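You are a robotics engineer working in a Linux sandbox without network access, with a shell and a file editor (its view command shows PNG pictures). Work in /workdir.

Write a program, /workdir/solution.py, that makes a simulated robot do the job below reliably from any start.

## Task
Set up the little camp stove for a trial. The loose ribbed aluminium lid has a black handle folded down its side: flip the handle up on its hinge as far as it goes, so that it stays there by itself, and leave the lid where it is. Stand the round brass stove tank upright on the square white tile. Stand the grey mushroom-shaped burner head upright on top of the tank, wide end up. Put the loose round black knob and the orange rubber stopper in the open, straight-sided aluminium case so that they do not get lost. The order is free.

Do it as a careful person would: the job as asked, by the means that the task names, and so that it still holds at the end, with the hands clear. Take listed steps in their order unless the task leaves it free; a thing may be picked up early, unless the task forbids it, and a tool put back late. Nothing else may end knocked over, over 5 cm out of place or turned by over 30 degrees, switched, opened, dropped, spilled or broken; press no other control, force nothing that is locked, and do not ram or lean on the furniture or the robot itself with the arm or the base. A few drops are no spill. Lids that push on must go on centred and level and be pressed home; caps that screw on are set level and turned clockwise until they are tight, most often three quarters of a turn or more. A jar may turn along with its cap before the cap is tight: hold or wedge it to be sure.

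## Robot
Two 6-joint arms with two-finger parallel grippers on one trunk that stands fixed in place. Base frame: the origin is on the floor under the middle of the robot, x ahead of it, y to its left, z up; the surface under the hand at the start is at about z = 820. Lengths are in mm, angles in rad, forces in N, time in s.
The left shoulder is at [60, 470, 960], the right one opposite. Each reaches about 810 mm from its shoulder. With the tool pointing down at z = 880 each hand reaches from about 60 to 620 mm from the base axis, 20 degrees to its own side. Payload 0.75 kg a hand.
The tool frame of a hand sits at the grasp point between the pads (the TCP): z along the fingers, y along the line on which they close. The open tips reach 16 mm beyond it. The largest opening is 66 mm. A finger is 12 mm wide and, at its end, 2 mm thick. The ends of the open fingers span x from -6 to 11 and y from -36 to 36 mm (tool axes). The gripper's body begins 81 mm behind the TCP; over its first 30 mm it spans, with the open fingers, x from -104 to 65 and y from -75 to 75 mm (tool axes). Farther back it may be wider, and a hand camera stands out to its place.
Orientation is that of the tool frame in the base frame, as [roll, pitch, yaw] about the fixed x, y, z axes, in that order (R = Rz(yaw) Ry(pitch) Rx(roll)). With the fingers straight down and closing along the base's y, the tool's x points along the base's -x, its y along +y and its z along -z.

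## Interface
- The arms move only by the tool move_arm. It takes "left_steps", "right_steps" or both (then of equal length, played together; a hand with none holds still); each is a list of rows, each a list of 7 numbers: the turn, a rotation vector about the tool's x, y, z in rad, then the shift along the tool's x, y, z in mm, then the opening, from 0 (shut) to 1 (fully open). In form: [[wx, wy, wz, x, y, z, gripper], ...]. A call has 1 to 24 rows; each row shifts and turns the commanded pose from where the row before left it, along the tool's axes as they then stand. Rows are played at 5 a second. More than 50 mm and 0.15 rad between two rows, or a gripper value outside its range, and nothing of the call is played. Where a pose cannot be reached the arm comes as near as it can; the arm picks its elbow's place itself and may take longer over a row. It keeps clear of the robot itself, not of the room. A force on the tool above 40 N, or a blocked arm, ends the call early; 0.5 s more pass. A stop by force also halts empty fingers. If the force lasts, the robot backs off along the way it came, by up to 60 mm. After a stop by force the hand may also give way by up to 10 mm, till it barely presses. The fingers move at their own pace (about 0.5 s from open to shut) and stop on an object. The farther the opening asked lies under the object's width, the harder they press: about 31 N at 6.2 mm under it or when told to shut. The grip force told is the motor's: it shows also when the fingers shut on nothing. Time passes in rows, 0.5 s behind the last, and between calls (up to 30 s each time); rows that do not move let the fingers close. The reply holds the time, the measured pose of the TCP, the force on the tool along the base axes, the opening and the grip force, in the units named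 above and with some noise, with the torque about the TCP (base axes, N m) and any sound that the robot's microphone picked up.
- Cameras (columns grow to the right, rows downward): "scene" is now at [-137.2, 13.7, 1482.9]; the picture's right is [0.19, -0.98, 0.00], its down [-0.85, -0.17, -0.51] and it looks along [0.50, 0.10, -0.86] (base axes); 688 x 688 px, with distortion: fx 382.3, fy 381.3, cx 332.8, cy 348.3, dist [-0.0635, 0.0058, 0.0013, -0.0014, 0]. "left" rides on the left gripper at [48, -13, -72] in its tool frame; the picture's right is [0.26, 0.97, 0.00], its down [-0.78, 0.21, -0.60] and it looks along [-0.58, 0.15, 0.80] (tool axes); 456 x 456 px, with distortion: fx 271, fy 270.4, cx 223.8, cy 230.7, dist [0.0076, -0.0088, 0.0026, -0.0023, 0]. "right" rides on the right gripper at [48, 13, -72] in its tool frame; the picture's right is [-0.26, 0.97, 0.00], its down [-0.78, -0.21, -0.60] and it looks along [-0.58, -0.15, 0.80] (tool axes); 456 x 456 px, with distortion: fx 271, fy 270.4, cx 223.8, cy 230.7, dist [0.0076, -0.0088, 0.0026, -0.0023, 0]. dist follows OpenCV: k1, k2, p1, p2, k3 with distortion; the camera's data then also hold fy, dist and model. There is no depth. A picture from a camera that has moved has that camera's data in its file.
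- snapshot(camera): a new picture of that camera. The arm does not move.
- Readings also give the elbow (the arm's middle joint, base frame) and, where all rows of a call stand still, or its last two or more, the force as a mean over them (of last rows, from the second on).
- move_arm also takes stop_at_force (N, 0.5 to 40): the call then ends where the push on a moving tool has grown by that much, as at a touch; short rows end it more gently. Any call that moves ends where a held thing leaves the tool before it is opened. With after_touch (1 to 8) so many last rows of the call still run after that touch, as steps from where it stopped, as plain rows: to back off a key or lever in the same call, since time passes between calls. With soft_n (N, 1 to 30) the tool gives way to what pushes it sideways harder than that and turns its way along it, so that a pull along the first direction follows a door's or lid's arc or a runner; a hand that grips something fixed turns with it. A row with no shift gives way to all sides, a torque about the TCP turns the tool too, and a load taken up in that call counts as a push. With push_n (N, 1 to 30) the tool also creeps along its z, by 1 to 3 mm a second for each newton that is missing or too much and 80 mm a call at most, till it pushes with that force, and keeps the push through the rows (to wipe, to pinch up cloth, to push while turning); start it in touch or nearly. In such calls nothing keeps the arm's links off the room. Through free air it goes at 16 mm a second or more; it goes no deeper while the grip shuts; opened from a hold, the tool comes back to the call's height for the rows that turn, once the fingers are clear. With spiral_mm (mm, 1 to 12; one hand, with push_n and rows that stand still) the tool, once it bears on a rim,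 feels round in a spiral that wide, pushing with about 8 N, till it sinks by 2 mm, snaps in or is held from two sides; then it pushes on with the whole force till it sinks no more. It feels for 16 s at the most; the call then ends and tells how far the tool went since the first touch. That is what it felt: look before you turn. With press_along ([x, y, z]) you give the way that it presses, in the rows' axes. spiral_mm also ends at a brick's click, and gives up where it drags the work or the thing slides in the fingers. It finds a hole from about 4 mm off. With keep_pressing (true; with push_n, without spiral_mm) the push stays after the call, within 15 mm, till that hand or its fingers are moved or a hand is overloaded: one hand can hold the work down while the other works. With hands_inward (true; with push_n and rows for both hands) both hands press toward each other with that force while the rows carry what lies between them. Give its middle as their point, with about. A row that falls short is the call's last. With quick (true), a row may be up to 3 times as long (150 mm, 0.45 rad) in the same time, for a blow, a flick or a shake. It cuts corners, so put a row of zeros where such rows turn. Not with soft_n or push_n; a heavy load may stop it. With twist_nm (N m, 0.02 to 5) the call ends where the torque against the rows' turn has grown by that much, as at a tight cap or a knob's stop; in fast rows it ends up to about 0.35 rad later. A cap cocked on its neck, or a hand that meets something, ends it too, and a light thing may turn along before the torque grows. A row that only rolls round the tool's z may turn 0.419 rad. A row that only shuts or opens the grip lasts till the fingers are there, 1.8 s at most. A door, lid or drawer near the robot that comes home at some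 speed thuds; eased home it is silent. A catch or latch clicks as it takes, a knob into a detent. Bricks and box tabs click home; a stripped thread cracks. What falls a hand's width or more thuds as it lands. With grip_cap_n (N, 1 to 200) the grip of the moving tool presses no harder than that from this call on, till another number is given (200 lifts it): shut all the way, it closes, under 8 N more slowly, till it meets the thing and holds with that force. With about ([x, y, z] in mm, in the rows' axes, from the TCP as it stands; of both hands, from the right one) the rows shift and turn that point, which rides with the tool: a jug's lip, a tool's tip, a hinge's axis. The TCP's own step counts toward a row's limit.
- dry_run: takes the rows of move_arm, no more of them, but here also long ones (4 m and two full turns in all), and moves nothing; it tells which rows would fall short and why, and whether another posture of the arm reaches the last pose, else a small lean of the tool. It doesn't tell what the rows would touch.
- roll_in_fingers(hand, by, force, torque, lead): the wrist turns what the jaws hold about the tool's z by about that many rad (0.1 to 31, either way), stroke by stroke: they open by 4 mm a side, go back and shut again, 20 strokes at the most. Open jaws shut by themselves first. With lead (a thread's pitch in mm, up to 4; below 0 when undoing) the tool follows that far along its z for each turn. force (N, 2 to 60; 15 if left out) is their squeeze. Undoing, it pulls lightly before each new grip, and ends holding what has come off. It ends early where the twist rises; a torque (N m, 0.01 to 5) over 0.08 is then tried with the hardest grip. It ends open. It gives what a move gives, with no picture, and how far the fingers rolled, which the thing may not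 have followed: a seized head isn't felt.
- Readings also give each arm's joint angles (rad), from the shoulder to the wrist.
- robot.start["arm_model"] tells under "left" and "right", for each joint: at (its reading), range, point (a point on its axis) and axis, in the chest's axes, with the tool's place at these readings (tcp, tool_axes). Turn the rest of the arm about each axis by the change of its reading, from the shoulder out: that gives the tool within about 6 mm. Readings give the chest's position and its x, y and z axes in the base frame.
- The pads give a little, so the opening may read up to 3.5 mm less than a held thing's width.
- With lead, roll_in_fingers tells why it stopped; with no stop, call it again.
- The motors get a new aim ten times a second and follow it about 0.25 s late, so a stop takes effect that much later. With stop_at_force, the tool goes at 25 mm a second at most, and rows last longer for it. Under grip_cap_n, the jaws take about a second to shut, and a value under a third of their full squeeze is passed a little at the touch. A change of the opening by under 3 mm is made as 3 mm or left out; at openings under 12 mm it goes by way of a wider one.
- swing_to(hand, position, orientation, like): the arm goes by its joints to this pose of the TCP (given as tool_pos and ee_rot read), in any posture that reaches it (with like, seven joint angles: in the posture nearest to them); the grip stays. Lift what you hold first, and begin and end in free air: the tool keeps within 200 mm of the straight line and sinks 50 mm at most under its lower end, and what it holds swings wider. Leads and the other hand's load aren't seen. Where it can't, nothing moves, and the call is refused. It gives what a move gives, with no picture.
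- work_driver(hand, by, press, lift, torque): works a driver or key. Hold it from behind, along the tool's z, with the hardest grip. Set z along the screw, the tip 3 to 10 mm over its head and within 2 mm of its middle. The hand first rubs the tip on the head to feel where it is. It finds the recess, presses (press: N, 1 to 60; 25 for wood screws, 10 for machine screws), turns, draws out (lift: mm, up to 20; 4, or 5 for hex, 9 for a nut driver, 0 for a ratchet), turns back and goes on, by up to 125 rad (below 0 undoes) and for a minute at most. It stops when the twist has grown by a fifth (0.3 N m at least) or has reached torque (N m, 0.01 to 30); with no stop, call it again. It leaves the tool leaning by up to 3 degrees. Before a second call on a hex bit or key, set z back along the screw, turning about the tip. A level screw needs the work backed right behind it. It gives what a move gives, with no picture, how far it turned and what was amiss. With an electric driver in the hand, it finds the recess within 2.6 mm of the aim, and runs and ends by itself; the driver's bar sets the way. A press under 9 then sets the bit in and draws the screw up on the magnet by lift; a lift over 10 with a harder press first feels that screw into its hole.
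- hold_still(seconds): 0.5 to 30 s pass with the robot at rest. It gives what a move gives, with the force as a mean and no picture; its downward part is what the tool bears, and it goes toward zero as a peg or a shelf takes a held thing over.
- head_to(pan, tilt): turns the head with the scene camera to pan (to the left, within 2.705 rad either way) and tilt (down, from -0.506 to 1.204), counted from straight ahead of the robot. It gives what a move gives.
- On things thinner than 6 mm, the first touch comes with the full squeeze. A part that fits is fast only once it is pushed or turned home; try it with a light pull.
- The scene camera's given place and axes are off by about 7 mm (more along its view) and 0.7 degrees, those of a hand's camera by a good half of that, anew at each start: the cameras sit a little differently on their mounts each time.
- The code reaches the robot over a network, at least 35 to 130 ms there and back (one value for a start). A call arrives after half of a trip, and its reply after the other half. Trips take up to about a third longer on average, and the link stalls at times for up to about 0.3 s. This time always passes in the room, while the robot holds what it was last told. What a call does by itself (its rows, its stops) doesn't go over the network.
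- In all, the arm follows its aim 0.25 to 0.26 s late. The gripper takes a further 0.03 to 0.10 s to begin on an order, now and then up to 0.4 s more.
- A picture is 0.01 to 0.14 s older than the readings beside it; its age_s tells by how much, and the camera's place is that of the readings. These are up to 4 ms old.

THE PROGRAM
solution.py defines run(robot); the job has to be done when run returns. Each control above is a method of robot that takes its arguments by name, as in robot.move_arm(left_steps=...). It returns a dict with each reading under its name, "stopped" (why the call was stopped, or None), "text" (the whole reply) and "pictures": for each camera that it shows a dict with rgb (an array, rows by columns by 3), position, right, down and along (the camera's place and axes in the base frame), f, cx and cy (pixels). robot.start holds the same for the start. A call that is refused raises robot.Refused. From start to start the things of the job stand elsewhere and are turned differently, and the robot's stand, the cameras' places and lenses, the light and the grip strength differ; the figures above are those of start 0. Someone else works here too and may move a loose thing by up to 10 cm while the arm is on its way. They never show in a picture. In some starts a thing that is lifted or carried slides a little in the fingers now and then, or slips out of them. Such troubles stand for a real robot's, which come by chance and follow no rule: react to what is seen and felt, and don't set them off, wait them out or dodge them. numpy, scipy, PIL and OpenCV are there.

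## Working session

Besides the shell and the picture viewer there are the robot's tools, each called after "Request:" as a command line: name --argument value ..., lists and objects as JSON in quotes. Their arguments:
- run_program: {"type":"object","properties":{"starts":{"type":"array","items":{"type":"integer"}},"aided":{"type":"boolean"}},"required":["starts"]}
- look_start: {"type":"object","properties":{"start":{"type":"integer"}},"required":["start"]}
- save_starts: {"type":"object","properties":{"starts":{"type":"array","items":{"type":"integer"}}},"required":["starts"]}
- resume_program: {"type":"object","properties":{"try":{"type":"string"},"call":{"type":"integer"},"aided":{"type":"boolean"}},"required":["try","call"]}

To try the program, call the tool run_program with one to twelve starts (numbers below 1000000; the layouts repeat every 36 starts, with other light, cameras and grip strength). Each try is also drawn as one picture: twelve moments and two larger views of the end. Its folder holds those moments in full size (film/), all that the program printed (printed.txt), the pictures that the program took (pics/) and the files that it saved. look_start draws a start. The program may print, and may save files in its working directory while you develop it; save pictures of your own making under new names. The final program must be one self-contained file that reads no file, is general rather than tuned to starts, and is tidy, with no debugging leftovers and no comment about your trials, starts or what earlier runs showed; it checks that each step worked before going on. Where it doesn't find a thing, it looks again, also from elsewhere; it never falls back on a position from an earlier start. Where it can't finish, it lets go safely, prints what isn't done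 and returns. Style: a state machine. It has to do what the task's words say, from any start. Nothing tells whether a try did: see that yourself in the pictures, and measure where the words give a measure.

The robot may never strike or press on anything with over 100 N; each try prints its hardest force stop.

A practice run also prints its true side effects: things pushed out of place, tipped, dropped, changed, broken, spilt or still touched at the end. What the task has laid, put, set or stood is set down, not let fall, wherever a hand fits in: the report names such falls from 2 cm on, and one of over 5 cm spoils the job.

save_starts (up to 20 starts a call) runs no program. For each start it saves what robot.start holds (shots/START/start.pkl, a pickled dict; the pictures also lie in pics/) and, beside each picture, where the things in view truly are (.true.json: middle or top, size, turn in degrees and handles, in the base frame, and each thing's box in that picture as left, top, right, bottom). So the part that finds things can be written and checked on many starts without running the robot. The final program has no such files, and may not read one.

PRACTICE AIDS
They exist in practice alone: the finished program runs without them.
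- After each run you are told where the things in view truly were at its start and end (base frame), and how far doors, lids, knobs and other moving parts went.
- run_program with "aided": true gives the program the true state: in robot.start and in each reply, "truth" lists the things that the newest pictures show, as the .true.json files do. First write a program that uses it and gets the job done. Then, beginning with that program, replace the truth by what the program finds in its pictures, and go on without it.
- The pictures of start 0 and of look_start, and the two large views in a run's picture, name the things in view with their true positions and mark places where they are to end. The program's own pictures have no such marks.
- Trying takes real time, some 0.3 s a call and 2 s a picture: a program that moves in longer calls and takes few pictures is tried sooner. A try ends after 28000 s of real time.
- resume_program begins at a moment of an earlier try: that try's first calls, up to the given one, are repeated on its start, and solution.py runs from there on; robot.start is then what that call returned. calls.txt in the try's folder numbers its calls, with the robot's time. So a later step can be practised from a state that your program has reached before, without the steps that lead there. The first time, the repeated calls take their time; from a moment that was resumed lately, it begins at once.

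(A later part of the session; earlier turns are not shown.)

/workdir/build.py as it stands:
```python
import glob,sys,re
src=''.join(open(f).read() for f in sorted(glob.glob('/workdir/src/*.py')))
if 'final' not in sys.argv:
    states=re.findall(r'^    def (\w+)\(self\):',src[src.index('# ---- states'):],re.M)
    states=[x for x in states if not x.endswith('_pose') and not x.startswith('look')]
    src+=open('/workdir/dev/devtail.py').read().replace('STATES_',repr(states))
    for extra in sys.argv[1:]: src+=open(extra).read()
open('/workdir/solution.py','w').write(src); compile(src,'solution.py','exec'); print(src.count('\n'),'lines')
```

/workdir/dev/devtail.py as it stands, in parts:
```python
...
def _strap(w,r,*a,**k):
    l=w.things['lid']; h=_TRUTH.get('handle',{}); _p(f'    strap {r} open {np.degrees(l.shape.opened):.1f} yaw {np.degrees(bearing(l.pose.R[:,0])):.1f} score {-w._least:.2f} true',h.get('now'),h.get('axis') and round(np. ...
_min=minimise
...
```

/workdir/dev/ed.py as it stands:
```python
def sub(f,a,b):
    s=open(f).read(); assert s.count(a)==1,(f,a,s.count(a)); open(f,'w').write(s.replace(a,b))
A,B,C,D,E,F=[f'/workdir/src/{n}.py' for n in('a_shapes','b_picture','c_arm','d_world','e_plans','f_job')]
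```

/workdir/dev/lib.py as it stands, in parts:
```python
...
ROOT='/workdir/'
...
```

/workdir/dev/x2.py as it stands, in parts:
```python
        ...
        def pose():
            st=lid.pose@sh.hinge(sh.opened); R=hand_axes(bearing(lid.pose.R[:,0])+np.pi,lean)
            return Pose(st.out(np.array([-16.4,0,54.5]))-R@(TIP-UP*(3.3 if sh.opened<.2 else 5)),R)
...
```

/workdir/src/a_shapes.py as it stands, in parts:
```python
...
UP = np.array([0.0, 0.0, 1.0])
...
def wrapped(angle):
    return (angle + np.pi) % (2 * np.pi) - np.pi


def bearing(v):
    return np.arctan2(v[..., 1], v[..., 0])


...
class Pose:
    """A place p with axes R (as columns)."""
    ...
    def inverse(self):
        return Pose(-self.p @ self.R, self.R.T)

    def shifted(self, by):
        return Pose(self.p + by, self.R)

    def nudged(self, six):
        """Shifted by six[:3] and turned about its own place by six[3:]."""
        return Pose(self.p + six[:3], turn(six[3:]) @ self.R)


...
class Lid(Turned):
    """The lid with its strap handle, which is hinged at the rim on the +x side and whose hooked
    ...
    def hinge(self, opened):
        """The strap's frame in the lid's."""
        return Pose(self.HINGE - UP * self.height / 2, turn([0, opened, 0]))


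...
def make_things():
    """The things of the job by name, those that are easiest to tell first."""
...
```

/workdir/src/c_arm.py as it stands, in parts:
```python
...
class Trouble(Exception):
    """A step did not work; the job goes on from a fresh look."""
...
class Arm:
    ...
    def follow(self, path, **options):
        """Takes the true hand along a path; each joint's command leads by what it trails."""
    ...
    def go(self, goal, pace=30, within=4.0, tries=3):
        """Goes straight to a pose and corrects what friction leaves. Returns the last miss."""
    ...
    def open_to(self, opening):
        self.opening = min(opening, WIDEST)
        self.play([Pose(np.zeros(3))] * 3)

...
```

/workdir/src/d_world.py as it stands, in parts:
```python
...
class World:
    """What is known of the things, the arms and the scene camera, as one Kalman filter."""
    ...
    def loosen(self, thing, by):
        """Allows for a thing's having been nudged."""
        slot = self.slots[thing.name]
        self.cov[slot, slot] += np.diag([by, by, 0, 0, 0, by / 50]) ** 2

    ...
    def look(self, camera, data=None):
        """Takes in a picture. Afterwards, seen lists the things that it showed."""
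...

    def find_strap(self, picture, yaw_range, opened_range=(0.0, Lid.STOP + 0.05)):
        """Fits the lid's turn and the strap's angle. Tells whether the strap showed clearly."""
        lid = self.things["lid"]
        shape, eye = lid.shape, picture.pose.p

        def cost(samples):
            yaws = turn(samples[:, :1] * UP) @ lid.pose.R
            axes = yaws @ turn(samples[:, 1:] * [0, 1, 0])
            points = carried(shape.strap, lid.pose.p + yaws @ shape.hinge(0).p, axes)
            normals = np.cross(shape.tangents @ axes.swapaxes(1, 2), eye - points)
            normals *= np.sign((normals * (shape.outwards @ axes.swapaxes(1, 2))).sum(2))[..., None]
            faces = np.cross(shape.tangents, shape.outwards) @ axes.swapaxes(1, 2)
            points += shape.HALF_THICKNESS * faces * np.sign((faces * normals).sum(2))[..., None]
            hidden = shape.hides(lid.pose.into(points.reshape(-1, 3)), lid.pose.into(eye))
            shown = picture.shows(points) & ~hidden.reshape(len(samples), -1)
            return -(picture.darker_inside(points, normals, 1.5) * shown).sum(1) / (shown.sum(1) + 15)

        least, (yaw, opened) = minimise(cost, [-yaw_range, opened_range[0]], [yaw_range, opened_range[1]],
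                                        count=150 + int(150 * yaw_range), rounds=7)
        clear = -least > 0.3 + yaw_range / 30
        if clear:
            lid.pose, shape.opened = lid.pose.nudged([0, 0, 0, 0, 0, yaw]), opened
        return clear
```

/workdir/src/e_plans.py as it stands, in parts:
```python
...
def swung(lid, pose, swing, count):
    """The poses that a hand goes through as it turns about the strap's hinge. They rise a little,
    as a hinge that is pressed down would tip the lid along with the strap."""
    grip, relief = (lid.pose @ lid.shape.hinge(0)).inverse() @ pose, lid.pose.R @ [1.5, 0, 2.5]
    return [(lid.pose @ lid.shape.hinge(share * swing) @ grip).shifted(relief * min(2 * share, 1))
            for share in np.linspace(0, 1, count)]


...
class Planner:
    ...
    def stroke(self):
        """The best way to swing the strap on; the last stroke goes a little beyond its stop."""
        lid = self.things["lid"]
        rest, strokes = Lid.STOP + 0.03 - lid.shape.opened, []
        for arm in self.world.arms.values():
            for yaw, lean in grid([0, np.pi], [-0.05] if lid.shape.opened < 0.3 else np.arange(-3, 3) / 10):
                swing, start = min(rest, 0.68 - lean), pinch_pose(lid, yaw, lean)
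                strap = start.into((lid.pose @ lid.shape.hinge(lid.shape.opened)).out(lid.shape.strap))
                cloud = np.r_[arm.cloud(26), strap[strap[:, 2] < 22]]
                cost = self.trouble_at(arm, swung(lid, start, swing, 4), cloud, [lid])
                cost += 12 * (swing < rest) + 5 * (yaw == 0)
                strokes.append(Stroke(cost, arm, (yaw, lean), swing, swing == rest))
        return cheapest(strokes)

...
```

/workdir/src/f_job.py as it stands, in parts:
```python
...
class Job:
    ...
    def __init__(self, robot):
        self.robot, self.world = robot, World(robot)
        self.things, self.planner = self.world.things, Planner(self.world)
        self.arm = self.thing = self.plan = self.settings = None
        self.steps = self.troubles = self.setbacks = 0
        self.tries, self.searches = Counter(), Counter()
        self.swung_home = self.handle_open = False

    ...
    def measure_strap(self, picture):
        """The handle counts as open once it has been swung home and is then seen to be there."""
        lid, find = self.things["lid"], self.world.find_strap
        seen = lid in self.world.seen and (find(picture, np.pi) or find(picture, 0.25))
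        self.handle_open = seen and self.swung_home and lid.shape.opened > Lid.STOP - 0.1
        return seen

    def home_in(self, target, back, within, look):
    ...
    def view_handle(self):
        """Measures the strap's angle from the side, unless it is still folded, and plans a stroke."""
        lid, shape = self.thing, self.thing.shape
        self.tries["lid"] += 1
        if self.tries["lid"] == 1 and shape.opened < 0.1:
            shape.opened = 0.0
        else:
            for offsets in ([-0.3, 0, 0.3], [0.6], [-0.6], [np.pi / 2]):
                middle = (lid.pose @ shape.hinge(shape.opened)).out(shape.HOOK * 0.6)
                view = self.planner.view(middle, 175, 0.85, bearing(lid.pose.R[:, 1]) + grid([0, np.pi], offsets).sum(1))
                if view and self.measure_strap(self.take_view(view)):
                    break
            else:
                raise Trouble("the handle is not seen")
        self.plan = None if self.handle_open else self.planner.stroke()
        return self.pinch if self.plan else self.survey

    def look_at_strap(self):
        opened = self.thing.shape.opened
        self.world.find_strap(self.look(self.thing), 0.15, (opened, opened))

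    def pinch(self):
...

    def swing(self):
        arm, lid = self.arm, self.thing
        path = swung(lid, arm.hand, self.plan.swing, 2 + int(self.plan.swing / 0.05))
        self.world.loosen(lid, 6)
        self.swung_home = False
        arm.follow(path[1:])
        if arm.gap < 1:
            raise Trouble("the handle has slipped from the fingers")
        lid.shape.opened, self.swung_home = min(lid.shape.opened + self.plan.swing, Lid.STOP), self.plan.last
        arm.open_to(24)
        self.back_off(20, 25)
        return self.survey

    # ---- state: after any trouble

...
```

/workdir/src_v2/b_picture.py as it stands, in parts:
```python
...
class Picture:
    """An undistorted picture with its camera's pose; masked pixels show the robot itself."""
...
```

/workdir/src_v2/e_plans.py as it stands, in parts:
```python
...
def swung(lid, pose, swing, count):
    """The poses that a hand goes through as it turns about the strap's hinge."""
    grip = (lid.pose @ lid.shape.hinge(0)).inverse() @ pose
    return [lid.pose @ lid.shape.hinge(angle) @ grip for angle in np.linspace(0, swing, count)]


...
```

```bash
cd /workdir && cat > dev/w1.py <<'EOF'
from lib import *
def load():
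    for f in sorted(glob.glob(ROOT+'tmp/strap_01[45]*.pkl')):
        for r in pickle.load(open(f,'rb')):
            pic=Picture.__new__(Picture); pic.rgb=r['rgb']; pic.mask=r['mask']; pic.focal=r['focal']; pic.centre=r['centre']; pic.size=r['size']; pic.pose=Pose(*r['pose'])
            pic.tones=cv2.GaussianBlur(16*np.sqrt(pic.rgb.astype(np.float32)+4),(0,0),0.7)
            h=r['truth']
            if not h: continue
            yield r,pic,h['now'],np.degrees(np.arctan2(-h['axis'][0],h['axis'][1]))
W=World.__new__(World); W.things=make_things(); lid=W.things['lid']
_m=minimise; LAST=[0]
def minimise(*a,**k):
    r=_m(*a,**k); LAST[0]=r; return r
if __name__=='__main__':
  for r,pic,to,ty in load():
    if r['yr']<3: continue
    s=f"{r['run'][1:]:14s}{r['n']:3d} {'S' if pic.size[0]>500 else 'H'} true {to:5.1f} exp {np.degrees(r['opened']):5.1f}"
    o=r['opened']
    for yr,orange in ((0.12,(max(o-.2,0),min(o+.2,1.65))),(0.25,(0,1.62)),(np.pi,(0,1.62))):
        lid.pose=Pose(*r['lid']); y0=bearing(lid.pose.R[:,0]); W.find_strap(pic,yr,orange); c,(y,op)=LAST[0]
        s+=f" | {-c:.2f} {np.degrees(wrapped(y0+y-np.radians(ty))):6.1f} {np.degrees(op)-to:5.1f}"
    print(s,flush=True)
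EOF
OMP_NUM_THREADS=1 python3 dev/w1.py
```

```text
Traceback (most recent call last):
  File "/workdir/dev/w1.py", line 20, in <module>
    lid.pose=Pose(*r['lid']); y0=bearing(lid.pose.R[:,0]); W.find_strap(pic,yr,orange); c,(y,op)=LAST[0]
                                                                                        ^^^^^^^^
TypeError: cannot unpack non-iterable int object
```

```bash
cd /workdir && sed -i 's/^if __name__/import lib; lib.minimise=minimise\nif __name__/' dev/w1.py && OMP_NUM_THREADS=1 python3 dev/w1.py
```

```text
14_start1       4 S true  -0.0 exp   0.0 | 0.14  174.2  11.3 | 0.17  155.7  10.2 | 0.63   -1.1   0.7
14_start1      23 S true  42.9 exp  41.8 | 0.24    4.9  -1.3 | 0.24    5.0  -1.4 | 0.25  -32.4  49.9
14_start1      25 H true  42.9 exp  41.8 | 0.39   -0.4   0.3 | 0.39   -0.4   0.4 | 0.35 -154.6 -19.6
14_start1      43 S true  90.0 exp  90.0 | 0.46    0.3  -1.2 | 0.46    0.3  -1.2 | 0.46    0.4  -1.0
14_start18      4 S true  -0.0 exp   0.0 | 0.14  174.0  11.5 | 0.16  153.1  11.1 | 0.64   -1.0   0.2
14_start18     21 S true  45.2 exp  41.8 | 0.24    5.4   0.3 | 0.24    5.5   0.4 | 0.24    5.4   0.4
14_start18     23 H true  45.2 exp  41.8 | 0.50    0.7  -0.6 | 0.50    0.7  -0.6 | 0.50    0.7  -0.5
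14_start18     42 S true  88.1 exp  90.0 | 0.47    0.5   0.5 | 0.47    0.6   0.6 | 0.47    0.5   0.8
14_start19      4 S true  -0.0 exp   0.0 | 0.15  165.8  10.9 | 0.15  165.8  10.7 | 0.63   -0.3   0.0
14_start19     23 S true  46.8 exp  41.8 | 0.24    3.1   1.2 | 0.25   -1.0  14.9 | 0.26  -20.7  23.8
14_start19     25 H true  46.8 exp  41.8 | 0.36    0.0   0.1 | 0.35  -10.9  37.7 | 0.37 -153.9 -23.0
14_start19     39 S true  46.8 exp  84.8 | 0.15  -13.7  47.7 | 0.28  -20.4  23.2 | 0.28  -20.4  23.1
14_start19     41 H true  46.8 exp  84.8 | 0.24  -13.5  47.3 | 0.41    1.1   0.5 | 0.39 -131.5 -44.1
14_start19     59 S true  90.0 exp  90.0 | 0.45    0.3   1.1 | 0.45    0.3   1.1 | 0.45    0.3   1.2
14_start22      4 S true  -0.0 exp   0.0 | 0.15  168.0  10.9 | 0.16 -179.7  10.0 | 0.63   -1.0   0.9
14_start22     24 S true  43.1 exp  41.8 | 0.22   -0.6  -2.0 | 0.23   -2.1  15.4 | 0.23   28.8 -23.1
14_start22     29 H true  43.1 exp  41.8 | 0.36   -0.7  -1.7 | 0.36   -0.8  -1.7 | 0.36   -0.7  -1.7
14_start22     50 S true  90.0 exp  90.0 | 0.48    0.5   1.4 | 0.48    0.4   1.3 | 0.48    0.6   1.3
14_start34      5 S true  -0.0 exp   0.0 | 0.13  168.3  11.5 | 0.15  179.9   9.4 | 0.63    0.1   0.6
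14_start34     24 S true  45.0 exp  41.8 | 0.22   -4.6  -4.4 | 0.25   -0.5  15.4 | 0.25   -0.7  15.6
14_start34     26 H true  45.0 exp  41.8 | 0.50    0.7  -0.4 | 0.50    0.7  -0.3 | 0.49    0.7  -0.5
14_start34     43 S true  79.0 exp  72.2 | 0.51    0.8   0.9 | 0.51    0.9   1.0 | 0.51    0.9   1.0
14_start34     45 H true  79.0 exp  80.1 | 0.39    5.3   3.8 | 0.39    5.4   3.7 | 0.40 -135.7 -75.0
14_start34     64 S true  90.0 exp  90.0 | 0.52    0.9   0.4 | 0.51    1.0   0.4 | 0.51    0.9   0.4
14_start4       5 S true  -0.0 exp   0.0 | 0.16  170.0  11.3 | 0.16  169.8  12.3 | 0.64   -0.3   0.0
14_start4      24 S true  45.5 exp  41.8 | 0.26    4.1   0.8 | 0.26    4.2   0.8 | 0.26    4.2   0.8
14_start4      26 H true  45.5 exp  41.8 | 0.50    0.1   0.0 | 0.50    0.1   0.1 | 0.49   -0.0  -0.1
14_start4      44 S true  90.0 exp  90.0 | 0.48    0.8   0.7 | 0.48    0.8   0.9 | 0.48    0.9   0.7
14_start7       5 S true  -0.0 exp   0.0 | 0.14  166.4  11.5 | 0.15 -178.3  10.6 | 0.64   -0.6   0.5
14_start7      25 S true  47.3 exp  41.8 | 0.28   -0.0  -2.6 | 0.28   -0.1  -2.8 | 0.30 -127.2 -32.7
14_start7      27 H true  47.3 exp  41.8 | 0.49    0.6  -0.4 | 0.49    0.5  -0.3 | 0.49    0.5  -0.3
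14_start7      46 S true  90.0 exp  90.0 | 0.54    1.4   0.6 | 0.54    1.4   0.6 | 0.53    1.4   0.6
14_start9       4 S true  -0.0 exp   0.0 | 0.15  174.2  10.7 | 0.16  153.0  13.8 | 0.63   -1.1   1.2
14_start9      22 S true  44.8 exp  41.8 | 0.27   -2.8  -3.4 | 0.27   -2.8  -3.4 | 0.27   -2.8  -3.5
14_start9      24 H true  44.8 exp  41.8 | 0.51    0.8  -0.3 | 0.51    0.8  -0.3 | 0.51    0.7  -0.3
14_start9      39 S true  85.9 exp  90.0 | 0.48    0.6   1.0 | 0.48    0.6   1.0 | 0.48    0.7   1.0
15_start1009    5 S true  -0.0 exp   0.0 | 0.15  173.2  10.5 | 0.16  153.0  12.3 | 0.64   -0.4   1.5
15_start1009   28 S true  41.9 exp  41.8 | 0.28    5.5   0.9 | 0.28    5.5   0.8 | 0.28  -24.2  27.8
15_start1009   30 H true  41.9 exp  41.8 | 0.42    0.7  -0.2 | 0.42    0.7  -0.2 | 0.40 -151.2 -16.7
15_start1009   53 S true  89.5 exp  90.0 | 0.51    0.4  -0.0 | 0.51    0.6   0.2 | 0.51    0.4  -0.0
15_start1012    5 S true  -0.0 exp   0.0 | 0.15  172.2  10.8 | 0.15  172.3  10.7 | 0.62   -1.0   0.0
15_start1012   30 S true  41.0 exp  41.8 | 0.22    4.8   1.3 | 0.22    5.1   1.2 | 0.24  -29.5  47.4
15_start1012   32 H true  41.0 exp  41.8 | 0.49    0.0   0.2 | 0.49    0.0   0.2 | 0.48    0.0   0.1
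15_start1012   55 S true  90.0 exp  90.0 | 0.46    0.5   0.2 | 0.46    0.4   0.2 | 0.46    0.4   0.1
15_start1018    5 S true  -0.0 exp   0.0 | 0.15  170.8  11.1 | 0.15  170.8  12.5 | 0.63   -0.7   0.9
15_start1018   33 S true  42.4 exp  41.8 | 0.25   -1.0  -3.0 | 0.25   -0.9  -3.0 | 0.25   -1.0  -3.0
15_start1018   35 H true  42.4 exp  41.8 | 0.50    1.5   0.2 | 0.50    1.6   0.2 | 0.50    1.6   0.1
15_start1018   63 S true  87.6 exp  90.0 | 0.51    0.9   1.7 | 0.51    0.9   1.7 | 0.51    0.9   1.9
15_start1020    5 S true  -0.0 exp   0.0 | 0.16  172.4  10.8 | 0.16  172.6  10.8 | 0.64   -0.7   0.0
15_start1020   31 S true  41.4 exp  41.8 | 0.25    4.7  -2.5 | 0.25    4.7  -2.5 | 0.25    4.8  -2.5
15_start1020   33 H true  41.4 exp  41.8 | 0.48    0.9  -0.6 | 0.48    0.9  -0.6 | 0.37 -152.3 -17.7
15_start1020   56 S true  89.9 exp  90.0 | 0.49    0.6   0.6 | 0.49    0.6   0.7 | 0.49    0.6   0.8
15_start1022    5 S true  -0.0 exp   0.0 | 0.17  163.8  11.5 | 0.18  177.1  11.1 | 0.63   -0.5   0.0
15_start1022   29 S true  43.2 exp  41.8 | 0.23   -6.7  -2.2 | 0.26   -3.6  15.9 | 0.26   -3.4  15.9
15_start1022   31 H true  43.2 exp  41.8 | 0.42   -0.5  -0.1 | 0.42   -0.5  -0.0 | 0.35 -155.8 -21.6
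15_start1022   54 S true  90.0 exp  90.0 | 0.53    0.7   1.6 | 0.53    0.7   1.6 | 0.53    0.8   1.6
15_start1041    4 S true  -0.0 exp   0.0 | 0.16  170.7  11.4 | 0.16  171.0  13.1 | 0.64   -0.7   0.3
15_start1041   30 S true  44.3 exp  41.8 | 0.21   -2.9  -3.5 | 0.23   -2.5  13.9 | 0.23   -2.4  13.8
15_start1041   32 H true  44.3 exp  41.8 | 0.48    0.7  -0.9 | 0.48    0.7  -0.9 | 0.47    0.7  -0.9
15_start1041   56 S true  89.9 exp  90.0 | 0.47    1.4   1.1 | 0.47    1.3   1.0 | 0.47    0.9   0.9
15_start18      4 S true  -0.0 exp   0.0 | 0.14  174.0  11.5 | 0.16  153.0  11.1 | 0.64   -0.9   0.0
15_start18     28 S true  42.9 exp  41.8 | 0.19   -6.5  -3.3 | 0.21   -2.5  15.7 | 0.24  -33.4 -14.2
15_start18     30 H true  42.9 exp  41.8 | 0.50    0.6  -0.5 | 0.50    0.7  -0.5 | 0.50    0.4  -0.6
15_start18     53 S true  89.1 exp  90.0 | 0.47   -0.3   1.7 | 0.47   -0.3   2.0 | 0.47   -0.4   1.8
15_start34      5 S true  -0.0 exp   0.0 | 0.13  168.3  11.4 | 0.15  179.1   9.6 | 0.63    0.2   0.4
15_start34     32 S true  42.6 exp  41.8 | 0.26   -0.9  -3.9 | 0.26   -0.8  -3.9 | 0.29  -18.7  46.5
15_start34     34 H true  42.6 exp  41.8 | 0.41    0.6  -0.1 | 0.41    0.5  -0.1 | 0.35   24.6 -10.9
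15_start34     61 S true  89.7 exp  90.0 | 0.52    0.4   0.7 | 0.52    0.4   0.6 | 0.52    0.4   0.8
15_start7       5 S true  -0.0 exp   0.0 | 0.14  166.4  11.5 | 0.15 -178.3  10.6 | 0.64   -0.7   0.7
15_start7      32 S true  43.1 exp  41.8 | 0.25    1.1  -3.1 | 0.25    0.5  -3.3 | 0.29  -81.2 -22.7
15_start7      34 H true  43.1 exp  41.8 | 0.49    0.7  -0.6 | 0.49    0.6  -0.7 | 0.36 -158.5 -20.7
15_start7      58 S true  90.0 exp  90.0 | 0.52    0.5   0.5 | 0.52    0.5   0.4 | 0.52    0.5   0.7
15_start9       4 S true  -0.0 exp   0.0 | 0.15  174.2  10.7 | 0.16  153.0  13.8 | 0.63   -0.9   1.1
15_start9      27 S true  41.6 exp  41.8 | 0.22   -3.2  -2.0 | 0.22   -3.2  -1.9 | 0.22   -3.9  -1.9
15_start9      29 H true  41.6 exp  41.8 | 0.51    1.2  -0.4 | 0.51    1.1  -0.4 | 0.51    1.1  -0.3
15_start9      53 S true  88.7 exp  90.0 | 0.48    0.9  -1.1 | 0.48    1.0  -1.1 | 0.48    1.0  -1.1
```

```bash
cd /workdir && PYTHONPATH=dev python3 - <<'EOF'
from ed import *
sub(D,'''    def find_strap(self, picture, yaw_range, opened_range=(0.0, Lid.STOP + 0.05)):
        """Fits the lid's turn and the strap's angle. Tells whether the strap showed clearly."""''',
'''    def find_strap(self, picture, searches):
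        """Fits the lid's turn and the strap's angle, and tells whether the strap showed clearly.
        Each search gives how far the two may be off, and the score that it needs."""''')
sub(D,'''        least, (yaw, opened) = minimise(cost, [-yaw_range, opened_range[0]], [yaw_range, opened_range[1]],
                                        count=150 + int(150 * yaw_range), rounds=7)
        clear = -least > 0.3 + yaw_range / 30
        if clear:
            lid.pose, shape.opened = lid.pose.nudged([0, 0, 0, 0, 0, yaw]), opened
        return clear
''','''        def match(yaws, angles, needed):
            low, high = np.clip([shape.opened - angles, shape.opened + angles], 0, Lid.STOP + 0.05)
            least, sample = minimise(cost, [-yaws, low], [yaws, high], 150 + int(150 * yaws), 7)
            return -least - needed, *sample

        merit, yaw, opened = max(match(*search) for search in searches)
        if merit > 0:
            lid.pose, shape.opened = lid.pose.nudged([0, 0, 0, 0, 0, yaw]), opened
        return merit > 0
''')
sub(F,'''        lid, find = self.things["lid"], self.world.find_strap
        seen = lid in self.world.seen and (find(picture, np.pi) or find(picture, 0.25))
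        self.handle_open = seen and self.swung_home and lid.shape.opened > Lid.STOP - 0.1
        return seen
''','''        lid, searches = self.things["lid"], [(0.12, 0.2, 0.31), (0.25, 2, 0.37), (np.pi, 2, 0.43)]
        self.strap_seen = lid in self.world.seen and self.world.find_strap(picture, searches)
        near = lid.shape.opened > Lid.STOP - 0.035 * min(self.strokes_home, 3)
        self.handle_open = self.strap_seen and self.strokes_home > 0 and near
        return self.strap_seen
''')
sub(F,'''        self.steps = self.troubles = self.setbacks = 0
''','''        self.steps = self.troubles = self.setbacks = self.strokes_home = 0
''')
sub(F,"self.swung_home = self.handle_open = False","self.strap_seen = self.handle_open = False")
sub(F,'if self.tries["lid"] == 1 and shape.opened < 0.1:','if self.tries["lid"] == 1 and self.strap_seen and shape.opened < 0.1:')
sub(F,'''        opened = self.thing.shape.opened
        self.world.find_strap(self.look(self.thing), 0.15, (opened, opened))
''','''        self.world.find_strap(self.look(self.thing), [(0.15, 0, 0.3)])
''')
sub(F,'''    def swing(self):
        arm, lid = self.arm, self.thing
        path = swung(lid, arm.hand, self.plan.swing, 2 + int(self.plan.swing / 0.05))
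        self.world.loosen(lid, 6)
        self.swung_home = False
        arm.follow(path[1:])
        if arm.gap < 1:
            raise Trouble("the handle has slipped from the fingers")
        lid.shape.opened, self.swung_home = min(lid.shape.opened + self.plan.swing, Lid.STOP), self.plan.last
        arm.open_to(24)
''','''    def swing(self):
        """Turns the strap about its hinge, lets the lid settle, and lets go by degrees."""
        arm, lid = self.arm, self.thing
        path = swung(lid, arm.hand, self.plan.swing, 2 + int(self.plan.swing / 0.05))
        self.world.loosen(lid, 6)
        arm.follow(path[1:])
        if arm.gap < 1:
            raise Trouble("the handle has slipped from the fingers")
        lid.shape.opened = min(lid.shape.opened + self.plan.swing, Lid.STOP)
        self.strokes_home += self.plan.last
        arm.go(path[-1].shifted(-UP * 3), 3, tries=1)
        for opening in (7, 13, 24):
            arm.open_to(opening)
''')
sub(E,'''    grip, relief = (lid.pose @ lid.shape.hinge(0)).inverse() @ pose, lid.pose.R @ [1.5, 0, 2.5]
    return [(lid.pose @ lid.shape.hinge(share * swing) @ grip).shifted(relief * min(2 * share, 1))
''','''    grip = (lid.pose @ lid.shape.hinge(0)).inverse() @ pose
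    return [(lid.pose @ lid.shape.hinge(share * swing) @ grip).shifted(UP * min(4 * share, 2))
''')
sub(E,"Lid.STOP + 0.03 - lid.shape.opened","Lid.STOP + 0.04 - lid.shape.opened")
sub('/workdir/dev/devtail.py',"score {-w._least:.2f} true","true")
EOF
python3 build.py && grep -n "last" src/e_plans.py
```

```text
1696 lines
4:Stroke = namedtuple("Stroke", "cost arm angles swing last")
197:        """The best way to swing the strap on; the last stroke goes a little beyond its stop."""
```

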